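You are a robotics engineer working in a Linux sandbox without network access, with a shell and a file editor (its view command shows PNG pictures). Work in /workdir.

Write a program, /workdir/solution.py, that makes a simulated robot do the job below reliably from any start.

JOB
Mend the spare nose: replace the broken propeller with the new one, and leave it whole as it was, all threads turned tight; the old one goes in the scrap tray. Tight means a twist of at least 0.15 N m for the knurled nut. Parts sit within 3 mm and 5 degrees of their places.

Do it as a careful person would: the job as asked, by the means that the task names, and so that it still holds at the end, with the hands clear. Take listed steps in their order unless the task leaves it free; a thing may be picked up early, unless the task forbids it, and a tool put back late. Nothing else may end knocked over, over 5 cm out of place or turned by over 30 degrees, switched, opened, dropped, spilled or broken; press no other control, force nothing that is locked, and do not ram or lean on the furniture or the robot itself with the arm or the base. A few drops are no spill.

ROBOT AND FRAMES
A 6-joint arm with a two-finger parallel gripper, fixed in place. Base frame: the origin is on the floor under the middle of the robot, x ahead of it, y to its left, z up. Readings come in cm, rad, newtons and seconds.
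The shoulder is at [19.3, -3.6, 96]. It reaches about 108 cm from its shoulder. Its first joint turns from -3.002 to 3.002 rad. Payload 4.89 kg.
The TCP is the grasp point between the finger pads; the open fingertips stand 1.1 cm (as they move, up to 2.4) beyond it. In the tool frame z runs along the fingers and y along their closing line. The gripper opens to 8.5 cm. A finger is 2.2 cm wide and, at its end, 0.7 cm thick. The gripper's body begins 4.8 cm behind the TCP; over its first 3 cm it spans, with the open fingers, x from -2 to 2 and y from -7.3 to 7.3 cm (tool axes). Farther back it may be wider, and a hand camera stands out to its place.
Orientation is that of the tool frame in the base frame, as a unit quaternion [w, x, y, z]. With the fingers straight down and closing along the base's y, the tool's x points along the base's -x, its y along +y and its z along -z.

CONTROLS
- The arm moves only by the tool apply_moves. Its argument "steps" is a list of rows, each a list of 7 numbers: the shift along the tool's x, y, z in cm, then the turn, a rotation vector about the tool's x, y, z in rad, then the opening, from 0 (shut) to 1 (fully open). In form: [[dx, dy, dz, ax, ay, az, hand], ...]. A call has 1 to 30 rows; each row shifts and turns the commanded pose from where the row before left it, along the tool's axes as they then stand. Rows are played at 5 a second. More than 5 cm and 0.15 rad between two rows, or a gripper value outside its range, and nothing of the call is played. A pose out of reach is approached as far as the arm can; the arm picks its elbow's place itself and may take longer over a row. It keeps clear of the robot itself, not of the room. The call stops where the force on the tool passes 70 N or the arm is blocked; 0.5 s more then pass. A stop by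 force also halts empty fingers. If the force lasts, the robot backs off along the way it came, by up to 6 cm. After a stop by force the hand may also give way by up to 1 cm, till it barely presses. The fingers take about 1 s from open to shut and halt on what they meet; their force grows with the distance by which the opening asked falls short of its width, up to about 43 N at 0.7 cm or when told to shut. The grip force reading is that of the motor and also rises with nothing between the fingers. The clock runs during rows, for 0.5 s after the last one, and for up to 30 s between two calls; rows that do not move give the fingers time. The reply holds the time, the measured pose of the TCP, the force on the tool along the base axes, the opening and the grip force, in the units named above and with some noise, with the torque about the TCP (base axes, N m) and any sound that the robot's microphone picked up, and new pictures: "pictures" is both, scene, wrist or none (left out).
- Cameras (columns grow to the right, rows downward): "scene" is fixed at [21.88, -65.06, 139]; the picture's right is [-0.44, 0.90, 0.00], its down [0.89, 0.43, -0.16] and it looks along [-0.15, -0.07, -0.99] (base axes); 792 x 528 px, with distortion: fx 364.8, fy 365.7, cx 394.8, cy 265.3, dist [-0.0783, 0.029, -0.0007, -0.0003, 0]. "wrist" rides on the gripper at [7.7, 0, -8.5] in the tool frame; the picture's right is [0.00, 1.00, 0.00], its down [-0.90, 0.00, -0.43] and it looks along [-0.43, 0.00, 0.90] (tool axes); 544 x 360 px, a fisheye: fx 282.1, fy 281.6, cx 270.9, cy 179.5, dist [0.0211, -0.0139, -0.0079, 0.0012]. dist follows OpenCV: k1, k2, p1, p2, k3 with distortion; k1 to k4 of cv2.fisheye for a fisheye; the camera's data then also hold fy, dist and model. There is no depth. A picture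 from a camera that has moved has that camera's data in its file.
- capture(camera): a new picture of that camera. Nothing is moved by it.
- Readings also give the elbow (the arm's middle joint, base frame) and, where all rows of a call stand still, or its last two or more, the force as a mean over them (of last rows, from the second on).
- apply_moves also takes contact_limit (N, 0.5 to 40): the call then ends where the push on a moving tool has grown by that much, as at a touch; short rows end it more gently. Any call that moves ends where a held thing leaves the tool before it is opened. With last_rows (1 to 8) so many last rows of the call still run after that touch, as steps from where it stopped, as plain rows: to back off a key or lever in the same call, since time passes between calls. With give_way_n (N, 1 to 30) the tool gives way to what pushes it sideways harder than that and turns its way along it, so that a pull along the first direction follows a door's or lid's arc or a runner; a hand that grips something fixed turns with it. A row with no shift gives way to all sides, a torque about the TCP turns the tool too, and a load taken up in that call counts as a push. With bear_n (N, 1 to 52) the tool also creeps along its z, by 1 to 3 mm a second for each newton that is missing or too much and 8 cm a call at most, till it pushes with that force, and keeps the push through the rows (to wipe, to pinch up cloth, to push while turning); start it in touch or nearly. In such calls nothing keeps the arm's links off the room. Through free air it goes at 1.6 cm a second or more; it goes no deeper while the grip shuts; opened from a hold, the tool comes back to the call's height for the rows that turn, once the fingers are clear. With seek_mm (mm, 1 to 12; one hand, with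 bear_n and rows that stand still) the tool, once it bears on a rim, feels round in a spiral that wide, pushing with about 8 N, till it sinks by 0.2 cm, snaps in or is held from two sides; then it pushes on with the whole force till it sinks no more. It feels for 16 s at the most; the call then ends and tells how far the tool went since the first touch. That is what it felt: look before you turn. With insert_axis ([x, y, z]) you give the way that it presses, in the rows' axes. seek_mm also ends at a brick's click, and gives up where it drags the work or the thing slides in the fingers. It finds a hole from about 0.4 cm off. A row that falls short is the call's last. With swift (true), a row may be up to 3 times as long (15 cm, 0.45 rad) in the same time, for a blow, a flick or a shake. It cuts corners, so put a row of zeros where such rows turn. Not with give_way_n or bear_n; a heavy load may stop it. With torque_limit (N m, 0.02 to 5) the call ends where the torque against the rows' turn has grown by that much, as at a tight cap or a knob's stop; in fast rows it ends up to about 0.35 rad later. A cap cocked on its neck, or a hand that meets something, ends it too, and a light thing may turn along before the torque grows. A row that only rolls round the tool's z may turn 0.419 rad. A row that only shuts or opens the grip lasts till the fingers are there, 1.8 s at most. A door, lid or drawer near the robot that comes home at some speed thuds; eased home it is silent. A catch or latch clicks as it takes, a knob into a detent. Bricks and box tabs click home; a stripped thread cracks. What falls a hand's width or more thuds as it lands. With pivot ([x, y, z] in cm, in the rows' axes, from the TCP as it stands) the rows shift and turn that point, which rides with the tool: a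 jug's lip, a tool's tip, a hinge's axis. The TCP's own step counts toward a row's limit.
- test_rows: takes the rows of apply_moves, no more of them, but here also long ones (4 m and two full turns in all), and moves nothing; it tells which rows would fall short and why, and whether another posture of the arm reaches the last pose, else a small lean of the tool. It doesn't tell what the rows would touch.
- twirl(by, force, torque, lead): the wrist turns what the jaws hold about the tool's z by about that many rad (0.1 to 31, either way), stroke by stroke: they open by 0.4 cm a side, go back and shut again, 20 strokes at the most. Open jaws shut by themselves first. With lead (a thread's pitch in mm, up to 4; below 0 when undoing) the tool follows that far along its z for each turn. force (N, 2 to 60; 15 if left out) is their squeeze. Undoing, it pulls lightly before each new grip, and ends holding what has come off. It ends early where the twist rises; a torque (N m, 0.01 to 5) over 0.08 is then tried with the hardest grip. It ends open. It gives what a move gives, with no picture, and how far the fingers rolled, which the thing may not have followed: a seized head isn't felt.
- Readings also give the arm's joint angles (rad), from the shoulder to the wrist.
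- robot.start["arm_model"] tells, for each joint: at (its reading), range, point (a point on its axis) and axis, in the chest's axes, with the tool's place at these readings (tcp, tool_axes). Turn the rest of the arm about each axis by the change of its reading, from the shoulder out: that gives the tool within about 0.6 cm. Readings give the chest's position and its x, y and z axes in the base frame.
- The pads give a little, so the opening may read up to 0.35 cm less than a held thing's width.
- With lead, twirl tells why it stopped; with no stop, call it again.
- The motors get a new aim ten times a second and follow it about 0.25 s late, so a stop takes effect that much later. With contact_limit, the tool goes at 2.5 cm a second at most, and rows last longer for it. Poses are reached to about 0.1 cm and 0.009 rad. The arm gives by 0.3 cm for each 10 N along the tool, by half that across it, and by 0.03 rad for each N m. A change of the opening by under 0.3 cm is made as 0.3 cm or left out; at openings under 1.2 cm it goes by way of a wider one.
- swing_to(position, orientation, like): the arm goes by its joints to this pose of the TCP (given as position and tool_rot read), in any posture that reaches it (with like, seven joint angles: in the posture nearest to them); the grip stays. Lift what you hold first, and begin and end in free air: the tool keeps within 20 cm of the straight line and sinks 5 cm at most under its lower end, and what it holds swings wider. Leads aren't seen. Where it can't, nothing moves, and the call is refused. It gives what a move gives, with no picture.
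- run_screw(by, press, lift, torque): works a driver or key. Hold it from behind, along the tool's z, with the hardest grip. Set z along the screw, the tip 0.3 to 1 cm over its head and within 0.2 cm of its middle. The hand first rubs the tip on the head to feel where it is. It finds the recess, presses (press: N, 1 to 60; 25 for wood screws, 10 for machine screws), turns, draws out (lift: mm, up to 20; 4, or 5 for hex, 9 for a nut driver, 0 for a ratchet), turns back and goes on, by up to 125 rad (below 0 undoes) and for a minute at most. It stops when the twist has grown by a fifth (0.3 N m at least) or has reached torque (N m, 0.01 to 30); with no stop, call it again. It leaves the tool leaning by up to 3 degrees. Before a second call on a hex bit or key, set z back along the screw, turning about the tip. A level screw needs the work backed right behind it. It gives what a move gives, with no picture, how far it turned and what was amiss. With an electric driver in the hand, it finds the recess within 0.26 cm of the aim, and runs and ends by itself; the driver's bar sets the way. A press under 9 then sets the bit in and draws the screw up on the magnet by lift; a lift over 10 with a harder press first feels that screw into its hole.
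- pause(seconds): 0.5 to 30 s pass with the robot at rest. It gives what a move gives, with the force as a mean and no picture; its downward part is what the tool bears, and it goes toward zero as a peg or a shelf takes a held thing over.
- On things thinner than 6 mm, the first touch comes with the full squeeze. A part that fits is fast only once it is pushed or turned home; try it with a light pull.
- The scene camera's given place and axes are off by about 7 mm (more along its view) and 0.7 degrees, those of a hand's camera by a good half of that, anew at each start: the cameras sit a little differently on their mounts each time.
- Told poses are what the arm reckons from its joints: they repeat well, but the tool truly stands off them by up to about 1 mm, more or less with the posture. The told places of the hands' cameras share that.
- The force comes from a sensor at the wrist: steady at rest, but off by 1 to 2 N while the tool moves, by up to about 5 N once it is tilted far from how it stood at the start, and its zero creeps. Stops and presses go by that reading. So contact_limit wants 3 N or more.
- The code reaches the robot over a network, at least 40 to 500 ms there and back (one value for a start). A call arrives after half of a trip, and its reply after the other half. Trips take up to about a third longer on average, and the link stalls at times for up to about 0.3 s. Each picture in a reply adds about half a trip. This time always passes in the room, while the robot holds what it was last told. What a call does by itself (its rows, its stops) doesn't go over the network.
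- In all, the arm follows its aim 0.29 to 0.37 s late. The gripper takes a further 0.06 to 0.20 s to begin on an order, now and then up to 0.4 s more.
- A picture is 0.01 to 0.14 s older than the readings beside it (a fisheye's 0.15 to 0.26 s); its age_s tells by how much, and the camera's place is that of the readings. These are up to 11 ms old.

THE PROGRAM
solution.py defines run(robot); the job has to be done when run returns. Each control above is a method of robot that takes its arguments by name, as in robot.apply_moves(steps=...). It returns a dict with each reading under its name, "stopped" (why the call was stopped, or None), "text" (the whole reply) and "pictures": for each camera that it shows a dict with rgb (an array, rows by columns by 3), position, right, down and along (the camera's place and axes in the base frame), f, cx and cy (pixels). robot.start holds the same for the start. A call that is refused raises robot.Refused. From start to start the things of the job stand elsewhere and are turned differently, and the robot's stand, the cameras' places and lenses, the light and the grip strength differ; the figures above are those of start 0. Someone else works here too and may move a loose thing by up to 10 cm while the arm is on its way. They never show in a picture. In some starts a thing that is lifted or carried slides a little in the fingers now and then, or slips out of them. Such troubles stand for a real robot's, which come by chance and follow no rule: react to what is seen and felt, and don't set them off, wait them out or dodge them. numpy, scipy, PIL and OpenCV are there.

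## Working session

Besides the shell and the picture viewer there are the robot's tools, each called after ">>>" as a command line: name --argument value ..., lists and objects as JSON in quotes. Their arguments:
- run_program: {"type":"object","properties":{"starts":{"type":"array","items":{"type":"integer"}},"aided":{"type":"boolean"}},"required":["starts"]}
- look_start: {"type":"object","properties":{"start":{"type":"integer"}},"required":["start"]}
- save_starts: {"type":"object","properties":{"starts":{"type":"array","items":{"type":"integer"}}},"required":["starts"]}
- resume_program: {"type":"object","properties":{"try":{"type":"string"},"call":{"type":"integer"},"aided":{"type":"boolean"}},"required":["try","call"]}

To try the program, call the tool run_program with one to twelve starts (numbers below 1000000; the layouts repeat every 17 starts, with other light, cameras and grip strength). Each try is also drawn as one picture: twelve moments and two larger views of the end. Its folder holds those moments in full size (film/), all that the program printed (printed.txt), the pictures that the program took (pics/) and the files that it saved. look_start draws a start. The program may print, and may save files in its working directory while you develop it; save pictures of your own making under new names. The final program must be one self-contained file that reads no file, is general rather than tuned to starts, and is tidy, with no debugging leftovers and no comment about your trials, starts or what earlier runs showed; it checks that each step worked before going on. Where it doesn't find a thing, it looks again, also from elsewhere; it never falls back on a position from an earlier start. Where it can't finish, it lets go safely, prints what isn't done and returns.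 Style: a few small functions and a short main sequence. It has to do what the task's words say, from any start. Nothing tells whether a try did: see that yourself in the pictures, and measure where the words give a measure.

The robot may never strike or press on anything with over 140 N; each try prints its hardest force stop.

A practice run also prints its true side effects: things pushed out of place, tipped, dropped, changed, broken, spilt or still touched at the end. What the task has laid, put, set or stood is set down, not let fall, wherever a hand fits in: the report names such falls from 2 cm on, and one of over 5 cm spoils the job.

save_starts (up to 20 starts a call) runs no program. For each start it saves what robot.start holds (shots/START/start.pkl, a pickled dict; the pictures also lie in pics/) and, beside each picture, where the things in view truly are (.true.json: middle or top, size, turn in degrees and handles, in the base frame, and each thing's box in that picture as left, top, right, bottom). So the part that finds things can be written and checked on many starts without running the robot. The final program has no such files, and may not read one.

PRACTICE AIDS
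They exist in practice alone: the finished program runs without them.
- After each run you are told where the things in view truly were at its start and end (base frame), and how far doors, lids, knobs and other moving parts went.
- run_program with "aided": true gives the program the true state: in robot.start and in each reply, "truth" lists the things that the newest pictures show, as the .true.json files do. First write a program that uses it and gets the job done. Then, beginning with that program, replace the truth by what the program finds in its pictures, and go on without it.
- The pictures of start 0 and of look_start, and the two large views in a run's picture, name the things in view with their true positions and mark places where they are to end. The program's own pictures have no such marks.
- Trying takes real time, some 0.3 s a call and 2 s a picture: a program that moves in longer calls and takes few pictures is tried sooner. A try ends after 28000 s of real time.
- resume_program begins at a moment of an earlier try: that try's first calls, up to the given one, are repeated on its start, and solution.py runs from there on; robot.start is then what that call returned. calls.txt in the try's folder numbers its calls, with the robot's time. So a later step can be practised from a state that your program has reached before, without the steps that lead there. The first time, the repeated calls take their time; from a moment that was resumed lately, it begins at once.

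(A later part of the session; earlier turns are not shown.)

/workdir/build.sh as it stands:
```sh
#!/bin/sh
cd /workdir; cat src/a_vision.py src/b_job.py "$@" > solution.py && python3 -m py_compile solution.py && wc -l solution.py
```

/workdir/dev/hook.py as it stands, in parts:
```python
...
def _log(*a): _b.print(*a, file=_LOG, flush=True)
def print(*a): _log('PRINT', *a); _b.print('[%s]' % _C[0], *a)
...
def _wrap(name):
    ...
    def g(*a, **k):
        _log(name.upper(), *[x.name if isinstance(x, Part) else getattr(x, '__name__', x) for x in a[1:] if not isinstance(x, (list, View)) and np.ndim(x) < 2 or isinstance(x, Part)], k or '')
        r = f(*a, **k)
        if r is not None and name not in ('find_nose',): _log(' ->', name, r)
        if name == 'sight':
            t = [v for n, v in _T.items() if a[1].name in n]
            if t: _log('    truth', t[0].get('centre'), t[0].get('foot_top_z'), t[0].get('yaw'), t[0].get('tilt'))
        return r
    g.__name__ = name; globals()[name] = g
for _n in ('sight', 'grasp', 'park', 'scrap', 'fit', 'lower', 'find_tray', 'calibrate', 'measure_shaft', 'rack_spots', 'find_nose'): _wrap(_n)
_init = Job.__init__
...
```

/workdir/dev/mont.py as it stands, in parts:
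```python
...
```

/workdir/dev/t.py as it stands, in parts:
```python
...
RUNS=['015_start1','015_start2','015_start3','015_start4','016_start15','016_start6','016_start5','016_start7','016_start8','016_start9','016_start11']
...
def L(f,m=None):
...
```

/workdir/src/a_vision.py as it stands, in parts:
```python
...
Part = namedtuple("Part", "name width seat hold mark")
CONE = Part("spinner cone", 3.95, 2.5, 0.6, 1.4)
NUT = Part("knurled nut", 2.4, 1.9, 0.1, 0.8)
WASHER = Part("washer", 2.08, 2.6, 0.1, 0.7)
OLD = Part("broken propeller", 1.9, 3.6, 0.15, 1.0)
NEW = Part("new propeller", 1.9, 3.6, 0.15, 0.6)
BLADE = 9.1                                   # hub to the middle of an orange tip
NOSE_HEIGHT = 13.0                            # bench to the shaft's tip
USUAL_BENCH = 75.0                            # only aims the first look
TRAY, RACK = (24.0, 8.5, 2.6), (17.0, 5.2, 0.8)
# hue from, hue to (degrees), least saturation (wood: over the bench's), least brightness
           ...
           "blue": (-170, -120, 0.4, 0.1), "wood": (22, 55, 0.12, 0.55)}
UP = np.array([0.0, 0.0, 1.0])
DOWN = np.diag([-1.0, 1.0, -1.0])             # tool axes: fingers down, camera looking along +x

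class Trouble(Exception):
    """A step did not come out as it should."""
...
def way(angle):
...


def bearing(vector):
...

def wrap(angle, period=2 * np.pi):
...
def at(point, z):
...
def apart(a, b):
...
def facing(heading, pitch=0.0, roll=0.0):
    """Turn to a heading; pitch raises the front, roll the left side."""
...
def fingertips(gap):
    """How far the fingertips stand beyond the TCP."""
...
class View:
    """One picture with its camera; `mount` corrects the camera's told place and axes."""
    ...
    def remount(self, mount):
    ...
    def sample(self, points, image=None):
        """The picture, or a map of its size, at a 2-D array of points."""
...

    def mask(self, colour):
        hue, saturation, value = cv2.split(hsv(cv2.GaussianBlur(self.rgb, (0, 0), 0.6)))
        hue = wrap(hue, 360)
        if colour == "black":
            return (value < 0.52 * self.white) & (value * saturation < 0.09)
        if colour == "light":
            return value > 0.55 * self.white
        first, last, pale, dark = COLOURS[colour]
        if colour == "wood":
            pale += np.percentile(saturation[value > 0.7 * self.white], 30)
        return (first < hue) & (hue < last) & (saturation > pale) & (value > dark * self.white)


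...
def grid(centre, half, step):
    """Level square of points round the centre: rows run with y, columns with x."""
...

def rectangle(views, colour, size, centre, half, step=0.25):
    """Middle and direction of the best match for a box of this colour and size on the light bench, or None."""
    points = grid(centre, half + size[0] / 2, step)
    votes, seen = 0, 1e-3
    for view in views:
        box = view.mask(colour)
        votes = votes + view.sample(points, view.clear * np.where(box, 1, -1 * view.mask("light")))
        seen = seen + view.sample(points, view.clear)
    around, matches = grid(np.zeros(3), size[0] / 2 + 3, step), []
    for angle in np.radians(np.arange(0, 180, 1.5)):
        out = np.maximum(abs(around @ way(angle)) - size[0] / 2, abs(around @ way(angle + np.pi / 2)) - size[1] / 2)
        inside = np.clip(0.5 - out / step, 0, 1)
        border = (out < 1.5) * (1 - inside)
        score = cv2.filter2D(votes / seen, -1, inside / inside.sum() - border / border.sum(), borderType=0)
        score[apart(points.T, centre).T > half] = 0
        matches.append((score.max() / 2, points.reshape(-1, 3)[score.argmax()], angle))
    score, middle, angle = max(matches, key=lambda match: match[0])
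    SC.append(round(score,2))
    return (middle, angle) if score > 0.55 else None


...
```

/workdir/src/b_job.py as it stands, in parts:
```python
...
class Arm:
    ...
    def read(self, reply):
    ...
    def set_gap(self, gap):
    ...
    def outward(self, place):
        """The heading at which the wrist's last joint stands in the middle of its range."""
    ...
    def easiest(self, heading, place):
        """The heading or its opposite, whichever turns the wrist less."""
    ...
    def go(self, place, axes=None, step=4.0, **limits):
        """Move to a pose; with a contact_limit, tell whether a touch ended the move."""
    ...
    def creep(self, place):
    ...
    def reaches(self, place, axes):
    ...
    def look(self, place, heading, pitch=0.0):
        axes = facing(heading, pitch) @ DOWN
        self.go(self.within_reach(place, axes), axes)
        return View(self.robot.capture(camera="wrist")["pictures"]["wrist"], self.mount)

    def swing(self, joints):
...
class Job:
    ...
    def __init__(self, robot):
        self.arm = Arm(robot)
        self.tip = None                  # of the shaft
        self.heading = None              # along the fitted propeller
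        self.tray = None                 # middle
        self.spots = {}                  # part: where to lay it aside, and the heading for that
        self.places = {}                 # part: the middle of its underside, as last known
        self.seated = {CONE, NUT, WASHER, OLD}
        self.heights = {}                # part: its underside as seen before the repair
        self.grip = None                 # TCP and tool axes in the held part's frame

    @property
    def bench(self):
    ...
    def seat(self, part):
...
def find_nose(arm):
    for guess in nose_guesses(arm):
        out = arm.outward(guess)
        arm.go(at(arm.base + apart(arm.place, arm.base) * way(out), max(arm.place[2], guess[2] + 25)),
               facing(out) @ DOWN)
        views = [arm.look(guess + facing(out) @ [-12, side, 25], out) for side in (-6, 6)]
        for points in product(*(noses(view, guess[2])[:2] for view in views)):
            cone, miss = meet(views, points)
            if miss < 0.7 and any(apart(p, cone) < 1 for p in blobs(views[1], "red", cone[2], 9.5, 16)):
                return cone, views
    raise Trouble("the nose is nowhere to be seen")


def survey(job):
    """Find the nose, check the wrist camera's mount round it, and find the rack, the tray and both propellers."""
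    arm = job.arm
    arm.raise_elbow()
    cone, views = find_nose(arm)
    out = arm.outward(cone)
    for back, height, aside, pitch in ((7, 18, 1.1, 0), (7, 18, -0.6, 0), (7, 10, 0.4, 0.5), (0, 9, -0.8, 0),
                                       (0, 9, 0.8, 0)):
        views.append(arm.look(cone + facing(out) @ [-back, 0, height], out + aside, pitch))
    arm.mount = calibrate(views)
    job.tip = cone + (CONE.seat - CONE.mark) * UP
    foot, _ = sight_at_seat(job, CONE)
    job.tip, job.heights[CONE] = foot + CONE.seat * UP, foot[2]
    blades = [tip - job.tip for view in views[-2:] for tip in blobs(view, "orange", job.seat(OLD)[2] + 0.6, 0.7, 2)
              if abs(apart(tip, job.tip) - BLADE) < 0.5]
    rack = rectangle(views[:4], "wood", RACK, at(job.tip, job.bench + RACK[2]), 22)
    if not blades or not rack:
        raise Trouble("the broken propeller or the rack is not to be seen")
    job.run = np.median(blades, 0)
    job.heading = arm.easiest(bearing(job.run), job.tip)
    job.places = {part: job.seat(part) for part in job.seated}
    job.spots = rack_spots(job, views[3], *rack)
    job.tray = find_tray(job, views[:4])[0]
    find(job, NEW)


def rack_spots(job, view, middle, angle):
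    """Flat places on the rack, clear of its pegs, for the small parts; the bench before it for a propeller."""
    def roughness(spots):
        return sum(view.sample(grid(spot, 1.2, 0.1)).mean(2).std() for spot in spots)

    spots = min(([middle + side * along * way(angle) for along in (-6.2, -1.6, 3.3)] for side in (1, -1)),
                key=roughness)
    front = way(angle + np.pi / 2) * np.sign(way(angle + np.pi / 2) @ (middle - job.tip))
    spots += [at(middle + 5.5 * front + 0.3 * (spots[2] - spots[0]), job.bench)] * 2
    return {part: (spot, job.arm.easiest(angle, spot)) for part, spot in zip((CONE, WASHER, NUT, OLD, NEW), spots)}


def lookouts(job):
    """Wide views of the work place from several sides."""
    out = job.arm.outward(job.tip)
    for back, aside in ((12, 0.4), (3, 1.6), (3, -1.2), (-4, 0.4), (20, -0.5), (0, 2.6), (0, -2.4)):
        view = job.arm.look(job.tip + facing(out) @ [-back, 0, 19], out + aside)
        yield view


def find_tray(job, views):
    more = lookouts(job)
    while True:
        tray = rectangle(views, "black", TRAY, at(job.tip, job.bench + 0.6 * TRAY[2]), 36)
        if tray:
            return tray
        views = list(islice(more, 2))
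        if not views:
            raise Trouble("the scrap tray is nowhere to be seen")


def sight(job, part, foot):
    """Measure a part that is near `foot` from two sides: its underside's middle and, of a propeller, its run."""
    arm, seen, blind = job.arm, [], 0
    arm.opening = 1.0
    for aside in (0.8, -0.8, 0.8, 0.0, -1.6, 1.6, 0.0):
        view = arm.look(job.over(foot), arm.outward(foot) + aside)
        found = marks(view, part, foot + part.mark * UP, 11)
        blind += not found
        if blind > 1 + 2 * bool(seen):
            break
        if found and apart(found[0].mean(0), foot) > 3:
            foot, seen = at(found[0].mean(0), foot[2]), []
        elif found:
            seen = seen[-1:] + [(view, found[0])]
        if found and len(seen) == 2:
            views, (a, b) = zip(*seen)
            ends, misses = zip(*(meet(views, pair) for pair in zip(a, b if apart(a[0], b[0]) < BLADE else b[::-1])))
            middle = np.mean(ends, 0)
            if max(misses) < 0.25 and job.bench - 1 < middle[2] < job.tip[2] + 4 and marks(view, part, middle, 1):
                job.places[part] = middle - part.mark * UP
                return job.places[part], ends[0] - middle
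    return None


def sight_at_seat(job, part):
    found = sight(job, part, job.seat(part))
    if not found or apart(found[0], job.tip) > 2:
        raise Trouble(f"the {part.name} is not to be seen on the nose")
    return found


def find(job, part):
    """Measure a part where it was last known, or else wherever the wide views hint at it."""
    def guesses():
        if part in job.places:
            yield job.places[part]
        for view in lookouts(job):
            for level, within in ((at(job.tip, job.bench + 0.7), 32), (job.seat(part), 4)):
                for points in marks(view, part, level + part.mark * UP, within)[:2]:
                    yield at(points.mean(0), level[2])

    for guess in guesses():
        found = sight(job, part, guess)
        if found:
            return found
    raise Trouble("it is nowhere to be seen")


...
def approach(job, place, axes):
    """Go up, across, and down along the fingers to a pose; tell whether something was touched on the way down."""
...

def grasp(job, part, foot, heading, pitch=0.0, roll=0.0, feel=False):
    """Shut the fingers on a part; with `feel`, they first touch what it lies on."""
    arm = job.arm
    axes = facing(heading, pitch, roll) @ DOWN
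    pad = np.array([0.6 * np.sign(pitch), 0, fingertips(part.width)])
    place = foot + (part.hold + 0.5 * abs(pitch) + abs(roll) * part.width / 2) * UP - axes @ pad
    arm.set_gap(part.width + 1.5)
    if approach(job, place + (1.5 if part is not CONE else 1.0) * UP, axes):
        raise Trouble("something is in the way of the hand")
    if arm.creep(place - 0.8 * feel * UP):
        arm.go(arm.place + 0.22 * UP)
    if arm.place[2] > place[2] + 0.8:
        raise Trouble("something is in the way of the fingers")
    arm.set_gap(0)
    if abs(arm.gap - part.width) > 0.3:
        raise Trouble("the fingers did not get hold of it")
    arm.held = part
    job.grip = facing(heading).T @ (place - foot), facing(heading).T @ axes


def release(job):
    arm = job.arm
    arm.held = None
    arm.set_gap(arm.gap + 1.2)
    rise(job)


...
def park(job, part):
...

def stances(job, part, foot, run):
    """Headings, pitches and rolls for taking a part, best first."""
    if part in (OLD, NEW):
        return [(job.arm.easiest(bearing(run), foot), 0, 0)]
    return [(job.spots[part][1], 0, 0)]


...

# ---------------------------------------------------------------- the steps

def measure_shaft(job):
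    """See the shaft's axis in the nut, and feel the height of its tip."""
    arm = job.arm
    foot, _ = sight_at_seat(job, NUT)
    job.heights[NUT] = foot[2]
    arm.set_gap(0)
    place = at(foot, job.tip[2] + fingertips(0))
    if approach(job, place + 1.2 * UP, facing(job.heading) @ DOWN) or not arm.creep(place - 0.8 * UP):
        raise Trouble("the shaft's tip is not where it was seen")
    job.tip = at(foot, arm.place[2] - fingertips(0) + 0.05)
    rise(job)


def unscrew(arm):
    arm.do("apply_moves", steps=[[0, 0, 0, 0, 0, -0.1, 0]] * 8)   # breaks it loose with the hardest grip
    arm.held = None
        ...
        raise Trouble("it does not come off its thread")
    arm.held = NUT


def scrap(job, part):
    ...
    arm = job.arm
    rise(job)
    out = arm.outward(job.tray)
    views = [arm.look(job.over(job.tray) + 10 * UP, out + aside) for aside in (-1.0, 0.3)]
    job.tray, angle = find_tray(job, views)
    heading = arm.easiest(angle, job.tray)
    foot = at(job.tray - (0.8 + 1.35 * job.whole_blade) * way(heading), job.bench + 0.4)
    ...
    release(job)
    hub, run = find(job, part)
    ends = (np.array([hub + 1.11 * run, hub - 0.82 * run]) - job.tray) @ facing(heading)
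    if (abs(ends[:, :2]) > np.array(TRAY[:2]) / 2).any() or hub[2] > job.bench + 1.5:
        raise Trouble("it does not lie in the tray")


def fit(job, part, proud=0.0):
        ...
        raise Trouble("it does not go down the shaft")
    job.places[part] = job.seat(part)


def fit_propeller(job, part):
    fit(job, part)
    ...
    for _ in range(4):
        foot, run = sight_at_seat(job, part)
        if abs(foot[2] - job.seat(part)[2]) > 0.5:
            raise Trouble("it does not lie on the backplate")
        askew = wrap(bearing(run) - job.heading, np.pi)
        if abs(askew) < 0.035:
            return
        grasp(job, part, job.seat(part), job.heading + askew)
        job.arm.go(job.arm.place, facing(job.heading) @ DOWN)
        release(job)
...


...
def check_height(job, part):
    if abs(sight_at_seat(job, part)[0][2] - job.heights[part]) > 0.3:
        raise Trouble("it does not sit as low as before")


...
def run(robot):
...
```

View /tmp/v.png

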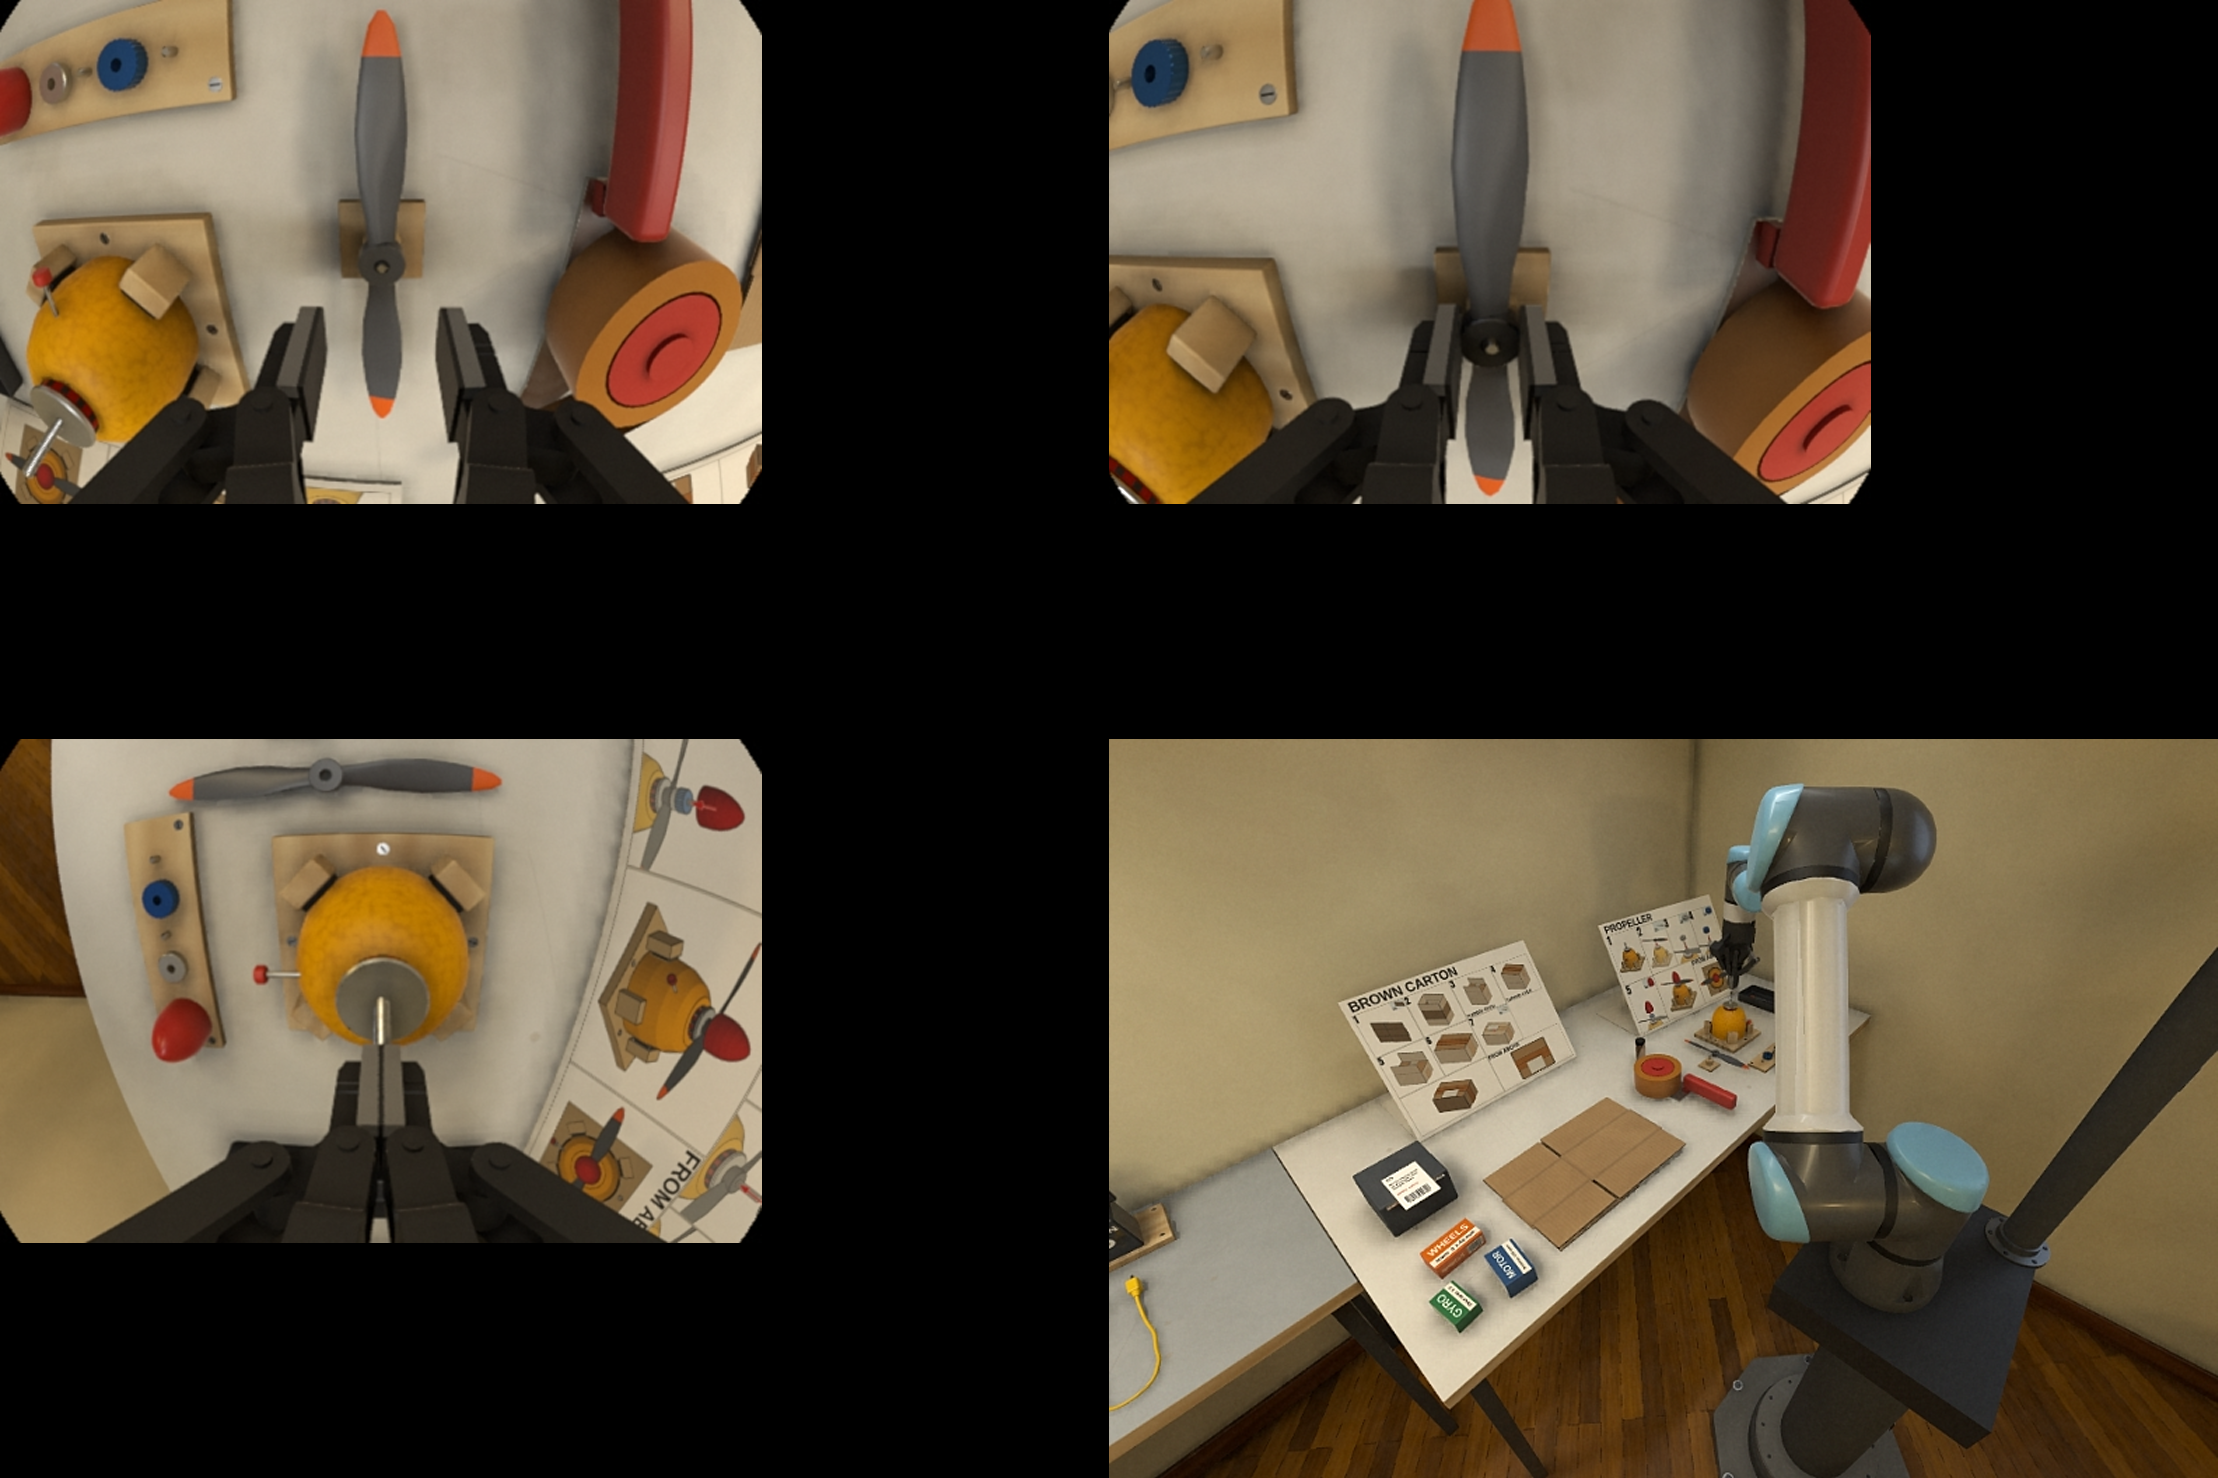

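```bash
cd /workdir && python3 - <<'EOF'
import re
a=open('src/a_vision.py').read(); b=open('src/b_job.py').read()
def rep(s,old,new):
    assert s.count(old)==1,(s.count(old),old); return s.replace(old,new)
a=rep(a,"    SC.append(round(score,2))\n","")
a=rep(a,"TRAY, RACK = (24.0, 8.5, 2.6), (17.0, 5.2, 0.8)","TRAY, RACK = (24.5, 9.5, 2.6), (17.0, 5.2, 0.8)")
a=rep(a,'''UP = np.array([0.0, 0.0, 1.0])
''','''# balls (x, y, z, radius) that fill the camera, the fingers, the knuckles and the body, in the tool frame
HAND = np.array([(7.7, 0, -9.5, 2.5)] + [(0, side * y, z, radius) for side in (-1, 1) for y, z, radius
                                         in ((2.0, 1.2, 1.0), (2.8, -1.5, 1.5), (4.2, -5, 2.2), (1.5, -10, 4))])
UP = np.array([0.0, 0.0, 1.0])
''')
a=rep(a,'''    def mask(self, colour):''','''    def roughness(self, points):
        """How much the brightness varies over these points: little on a bare, flat patch."""
        return self.sample(points).mean(2).std() / (255 * self.white)

    def mask(self, colour):''')

b=rep(b,'''        return View(self.robot.capture(camera="wrist")["pictures"]["wrist"], self.mount)
''','''        view = View(self.robot.capture(camera="wrist")["pictures"]["wrist"], self.mount)
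        if self.held:
            middle = int(view.lens[0, 2])
            view.clear[:, middle - 35:middle + 35] = 0
        return view
''')
b=rep(b,'''        self.heading = None              # along the fitted propeller
''','''        self.heading = None              # along the fitted propeller
        self.run = None                  # from the broken propeller's hub to its whole tip
''')
b=rep(b,'''        self.grip = None                 # TCP and tool axes in the held part's frame
''','''        self.grip = None                 # TCP and tool axes in the held part's frame
        self.whole_blade = 0             # whether the held propeller's whole blade is in front (1) or behind (-1)
''')
b=rep(b,'''        arm.go(at(arm.base + apart(arm.place, arm.base) * way(out), max(arm.place[2], guess[2] + 25)),
               facing(out) @ DOWN)
''','')
b=rep(b,'''    for back, height, aside, pitch in ((7, 18, 1.1, 0), (7, 18, -0.6, 0), (7, 10, 0.4, 0.5), (0, 9, -0.8, 0),
                                       (0, 9, 0.8, 0)):''','''    for back, height, aside, pitch in ((7, 18, 1.1, 0), (7, 18, -0.6, 0), (7, 10, 0.4, 0.5), (0, 9, -1.5, 0),
                                       (0, 9, 1.5, 0)):''')
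b=rep(b,'''    foot, _ = sight_at_seat(job, CONE)
    job.tip, job.heights[CONE]''','''    foot = sight_at_seat(job, CONE).foot
    job.tip, job.heights[CONE]''')
b=rep(b,"    job.tray = find_tray(job, views[:4])[0]\n","    job.tray, _ = find_tray(job, views[:4], at(job.tip, job.bench + 0.6 * TRAY[2]), 36)\n")
b=rep(b,'''    def roughness(spots):
        return sum(view.sample(grid(spot, 1.2, 0.1)).mean(2).std() for spot in spots)

    spots = min(([middle + side * along * way(angle) for along in (-6.2, -1.6, 3.3)] for side in (1, -1)),
                key=roughness)
''','''    spots = min(([middle + side * along * way(angle) for along in (-6.2, -1.6, 3.3)] for side in (1, -1)),
                key=lambda row: sum(view.roughness(grid(spot, 1.2, 0.1)) for spot in row))
''')
b=rep(b,'''        view = job.arm.look(job.tip + facing(out) @ [-back, 0, 19], out + aside)
        yield view
''','''        yield job.arm.look(job.tip + facing(out) @ [-back, 0, 19], out + aside)
''')
b=rep(b,'''def find_tray(job, views):
    more = lookouts(job)
    while True:
        tray = rectangle(views, "black", TRAY, at(job.tip, job.bench + 0.6 * TRAY[2]), 36)
        if tray:
            return tray
        views = list(islice(more, 2))
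        if not views:
            raise Trouble("the scrap tray is nowhere to be seen")
''','''def find_tray(job, views, near, within):
    more = lookouts(job)
    while views:
        tray = rectangle(views, "black", TRAY, near, within)
        if tray:
            return tray
        views = list(islice(more, 2))
    raise Trouble("the scrap tray is nowhere to be seen")
''')
b=rep(b,"for aside in (0.8, -0.8, 0.8, 0.0, -1.6, 1.6, 0.0):","for aside in (1.57, -1.57, 1.57, 0.4, -0.9, 0.9, -0.4):")
b=rep(b,"                return job.places[part], ends[0] - middle\n","                return Sighting(job.places[part], ends[0] - middle, views)\n")
b=rep(b,"    if not found or apart(found[0], job.tip) > 2:","    if not found or apart(found.foot, job.tip) > 2:")
b=rep(b,'''    for guess in guesses():
        found = sight(job, part, guess)
        if found:
            return found
''','''    refuted = []
    for guess in guesses():
        if all(np.linalg.norm(guess - other) > 1.5 for other in refuted):
            found = sight(job, part, guess)
            if found:
                return found
            refuted.append(guess)
''')
b=rep(b,'''def sight(job, part, foot):
    """Measure a part that is near `foot` from two sides: its underside's middle and, of a propeller, its run."""''','''def sight(job, part, foot):
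    """Measure a part that is near `foot` from two sides."""''')
a=rep(a,'''BLADE = 9.1 ''','''# foot: the middle of a part's underside; run: from a propeller's hub to a whole tip
Sighting = namedtuple("Sighting", "foot run views")
BLADE = 9.1 ''')

i=b.index("def grasp("); j=b.index("def release(")
b=b[:i]+'''def grip_pose(part, foot, heading, pitch=0.0, roll=0.0):
    """TCP and tool axes at which the fingers hold a part and clear what it lies on."""
    axes = facing(heading, pitch, roll) @ DOWN
    pad = np.array([0.6 * np.sign(pitch), 0, fingertips(part.width)])
    return foot + (part.hold + 0.5 * abs(pitch) + abs(roll) * part.width / 2) * UP - axes @ pad, axes


def grasp(job, part, foot, stance, slope=0.0, feel=False):
    """Shut the fingers on a part; with `feel`, they first touch what it lies on."""
    arm = job.arm
    place, axes = grip_pose(part, foot, *stance)
    arm.set_gap(part.width + 1.5)
    if approach(job, place - 1.5 * axes[:, 2], axes):
        raise Trouble("something is in the way of the hand")
    if arm.creep(place - 0.8 * feel * UP):
        arm.go(arm.place + 0.22 * UP)
    if arm.place[2] > place[2] + 0.8:
        raise Trouble("something is in the way of the fingers")
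    arm.set_gap(0)
    if abs(arm.gap - part.width) > 0.3:
        raise Trouble("the fingers did not get hold of it")
    arm.held, frame = part, facing(stance[0], slope)
    job.grip = frame.T @ (place - foot), frame.T @ axes


'''+b[j:]
i=b.index("def stances("); j=b.index("# ---------------------------------------------------------------- the steps")
b=b[:i]+'''def obstacles(job, part):
    """Balls (x, y, z, radius) that fill the nose, its blades and the other small parts."""
    balls = [(*job.tip - 8.7 * UP, 5.5), (*job.tip - 2 * UP, 2)]
    if job.seated & {OLD, NEW}:
        balls += [(*job.seat(NEW) + 0.5 * UP + along * way(job.heading), 1.3) for along in range(-9, 10, 2)]
    balls += [(*job.places[other] + other.mark * UP, other.width / 2) for other in {CONE, NUT, WASHER} - {part}]
    return np.array(balls)


def best_stance(job, part, seen, choices, tried):
    """The reachable heading, pitch and roll that leave the fingers and the hand most room; new ones come first."""
    balls = obstacles(job, part)
    pad = grid(np.zeros(3), 1.3, 0.1) * [1, 0.4, 0]

    def cost(stance):
        place, axes = grip_pose(part, seen.foot, *stance)
        distances = np.linalg.norm((place + HAND[:, :3] @ axes.T)[:, None] - balls[:, :3], axis=2)
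        overlap = max(0, (HAND[:, 3:] + balls[:, 3] - distances).max())
        pads = np.vstack([pad + [0, side * (part.width / 2 + 1), 0.3] for side in (-1, 1)]) @ facing(stance[0]).T
        clutter = sum(view.roughness(seen.foot + pads) for view in seen.views)
        again = sum(abs(wrap(stance[0] - old[0], np.pi)) < 0.4 and stance[1:] == old[1:] for old in tried)
        wrist = abs(wrap(stance[0] - job.arm.outward(place)))
        return 2 * overlap + 6 * clutter + 2 * np.abs(stance[1:]).sum() + 1.5 * again + 0.02 * wrist ** 4

    for stance in sorted(choices, key=cost):
        place, axes = grip_pose(part, seen.foot, *stance)
        if job.arm.reaches(place + 2 * UP, axes):
            tried.append(stance)
            return stance
    raise Trouble("it lies out of reach")


def take(job, part, tried):
    """Get the part into the hand; tell whether it is held squarely."""
    seen = Sighting(job.seat(part), job.run, ()) if part in job.seated else find(job, part)
    job.seated.discard(part)
    on_shaft = apart(seen.foot, job.tip) < 0.6
    spot, heading = job.spots[part]
    if part in (OLD, NEW):
        choices = product(bearing(seen.run) + np.array([0, np.pi]), (0, 0.35, -0.35), (0, 0.3, -0.3))
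    else:
        choices = product(heading + np.arange(24) * np.pi / 12, (0, 0.25, 0.45, -0.45), (0,))
    if on_shaft:
        stance = job.arm.easiest(bearing(seen.run), spot) if part in (OLD, NEW) else job.heading, 0, 0
    elif part not in (OLD, NEW) and apart(seen.foot, spot) < 0.7:
        stance = heading, 0, 0
    else:
        stance = best_stance(job, part, seen, choices, tried)
    job.whole_blade = np.sign(seen.run @ way(stance[0]))
    slope = 0 if on_shaft else np.arcsin(job.whole_blade * seen.run[2] / BLADE)
    grasp(job, part, seen.foot, stance, slope, feel=part is not CONE and seen.foot[2] < job.bench + 1.3)
    if part is NUT and on_shaft:
        unscrew(job)
    return not any(stance[1:]) and abs(slope) < 0.06


def move(job, part, put):
    """Take a part and put it; after a mishap, find it and take it afresh."""
    arm, tried = job.arm, []
    for _ in range(9):
        try:
            if arm.held:
                park(job, part)
            if take(job, part, tried) or put in (park, scrap):
                return put(job, part)
        except Trouble as trouble:
            print(f"{part.name}: {trouble}")
            if not arm.held:
                release(job)
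    raise Trouble(f"gave up on the {part.name}")


'''+b[j:]
b=rep(b,"stance = job.arm.easiest(bearing(seen.run), spot) if part in (OLD, NEW) else job.heading, 0, 0","stance = job.heading + (part in (OLD, NEW)) * wrap(bearing(seen.run) - job.heading, np.pi), 0, 0")
b=rep(b,'''    foot, _ = sight_at_seat(job, NUT)
''','''    foot = sight_at_seat(job, NUT).foot
''')
b=rep(b,'''def unscrew(arm):
''','''def unscrew(job):
    arm = job.arm
''')
b=rep(b,'''    arm.held = NUT
''','''    arm.held = NUT
    job.tip = at(arm.place, job.tip[2])                            # the fingers have centred on the shaft
''')
b=rep(b,"    job.tray, angle = find_tray(job, views)\n","    job.tray, angle = find_tray(job, views, job.tray, 14)\n")
b=rep(b,"    hub, run = find(job, part)\n","    hub, run, _ = find(job, part)\n")
b=rep(b,"np.array(TRAY[:2]) / 2).any()","np.array(TRAY[:2]) / 2 - 0.4).any()")
b=rep(b,"        foot, run = sight_at_seat(job, part)\n","        foot, run, _ = sight_at_seat(job, part)\n")
b=rep(b,"        grasp(job, part, job.seat(part), job.heading + askew)\n","        grasp(job, part, job.seat(part), (job.heading + askew, 0, 0))\n")
b=rep(b,"sight_at_seat(job, part)[0][2]","sight_at_seat(job, part).foot[2]")
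b=rep(b,'''    job.places[part] = job.seat(part)


def fit_propeller''','''    job.places[part] = job.seat(part)


def fit_propeller''')
b=rep(b,'''        if abs(askew) < 0.035:
            return
''','''        if abs(askew) < 0.035:
            job.seated.add(part)
            return
''')
open('src/a_vision.py','w').write(a); open('src/b_job.py','w').write(b)
h=open('dev/hook.py').read()
h=h.replace("if r is not None and name not in ('find_nose',): _log(' ->', name, r)","if r is not None and name not in ('find_nose', 'rack_spots'): _log(' ->', name, *(r[:2] if name == 'sight' else [r]))")
h=h.replace("not isinstance(x, (list, View)) and np.ndim(x) < 2 or isinstance(x, Part)","isinstance(x, Part) or not isinstance(x, (list, View, Sighting, product)) and np.ndim(x) < 2")
h=h.replace("_log(name.upper(), *[x.name if isinstance(x, Part) else getattr(x, '__name__', x)","_log(name.upper(), *[x.name if isinstance(x, Part) else np.array(x) if isinstance(x, tuple) else getattr(x, '__name__', x)")
h=h.replace("'find_nose'): _wrap","'find_nose', 'best_stance'): _wrap")
open('dev/hook.py','w').write(h)
EOF
cat > /tmp/t1.py <<'EOF'
exec(open('/workdir/dev/t.py').read())
import a_vision, re
src=open('/workdir/src/a_vision.py').read().replace("return (middle, angle) if score > 0.55 else None","return middle, angle, score")
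ns={}; exec(src,ns)
for s in RUNS:
    vs=views(s,'0[1-7]_*')
    T={}
    for v in vs: T.update(v.T)
    c=np.array(T['spinner cone']['centre']); t=T['scrap tray']
    m,a,sc=ns['rectangle'](vs[:4],'black',TRAY,at(c,75.56),36)
    m2,a2,sc2=ns['rectangle'](vs[:4],'wood',RACK,at(c,74.8),22)
    print(s,round(sc,2),(m-t['centre'])[:2],round(np.degrees(wrap(a-np.radians(t['yaw']),np.pi)),1),t['size'],round(sc2,2))
vs=[L(f'/workdir/runs/019_start0/{k:03d}.pkl') for k in (16,17)]
for v in vs: v.remount(v.d['mount']); v.clear[:,235:305]=0
print(ns['rectangle'](vs,'black',TRAY,np.array([1.1,-84.7,75.56]),14))
EOF
python3 /tmp/t1.py
```

```text
015_start1 0.78 [ 0.2  -0.05] -90.0 [8.5, 24.0, 2.6] 0.93
015_start2 0.8 [0.25 0.  ] 88.5 [8.5, 24.0, 2.6] 0.93
015_start3 0.81 [-0.    0.15] 89.5 [8.5, 24.0, 2.6] 0.93
015_start4 0.87 [0.35 0.05] 89.5 [8.5, 24.0, 2.6] 0.94
016_start15 0.86 [-0.   -0.25] 89.5 [8.5, 24.0, 2.6] 0.93
016_start6 0.79 [ 0.15 -0.1 ] -89.0 [8.5, 24.0, 2.6] 0.93
016_start5 0.82 [0.1  0.25] 89.0 [8.5, 24.0, 2.6] 0.94
016_start7 0.87 [-0.1  -0.15] -90.0 [8.5, 24.0, 2.6] 0.96
016_start8 0.85 [ 0.2  -0.05] -89.5 [8.5, 24.0, 2.6] 0.94
016_start9 0.86 [-0.05 -0.05] -90.0 [8.5, 24.0, 2.6] 0.93
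016_start11 0.84 [-0.15 -0.15] 89.5 [8.5, 24.0, 2.6] 0.94
(array([  0.85, -84.95,  75.56]), np.float64(2.827433388230814), np.float32(0.6780087))
```

```bash
cd /workdir && ./build.sh dev/hook.py && python3 -m pyflakes solution.py 2>/dev/null
```

```text
870 solution.py
```

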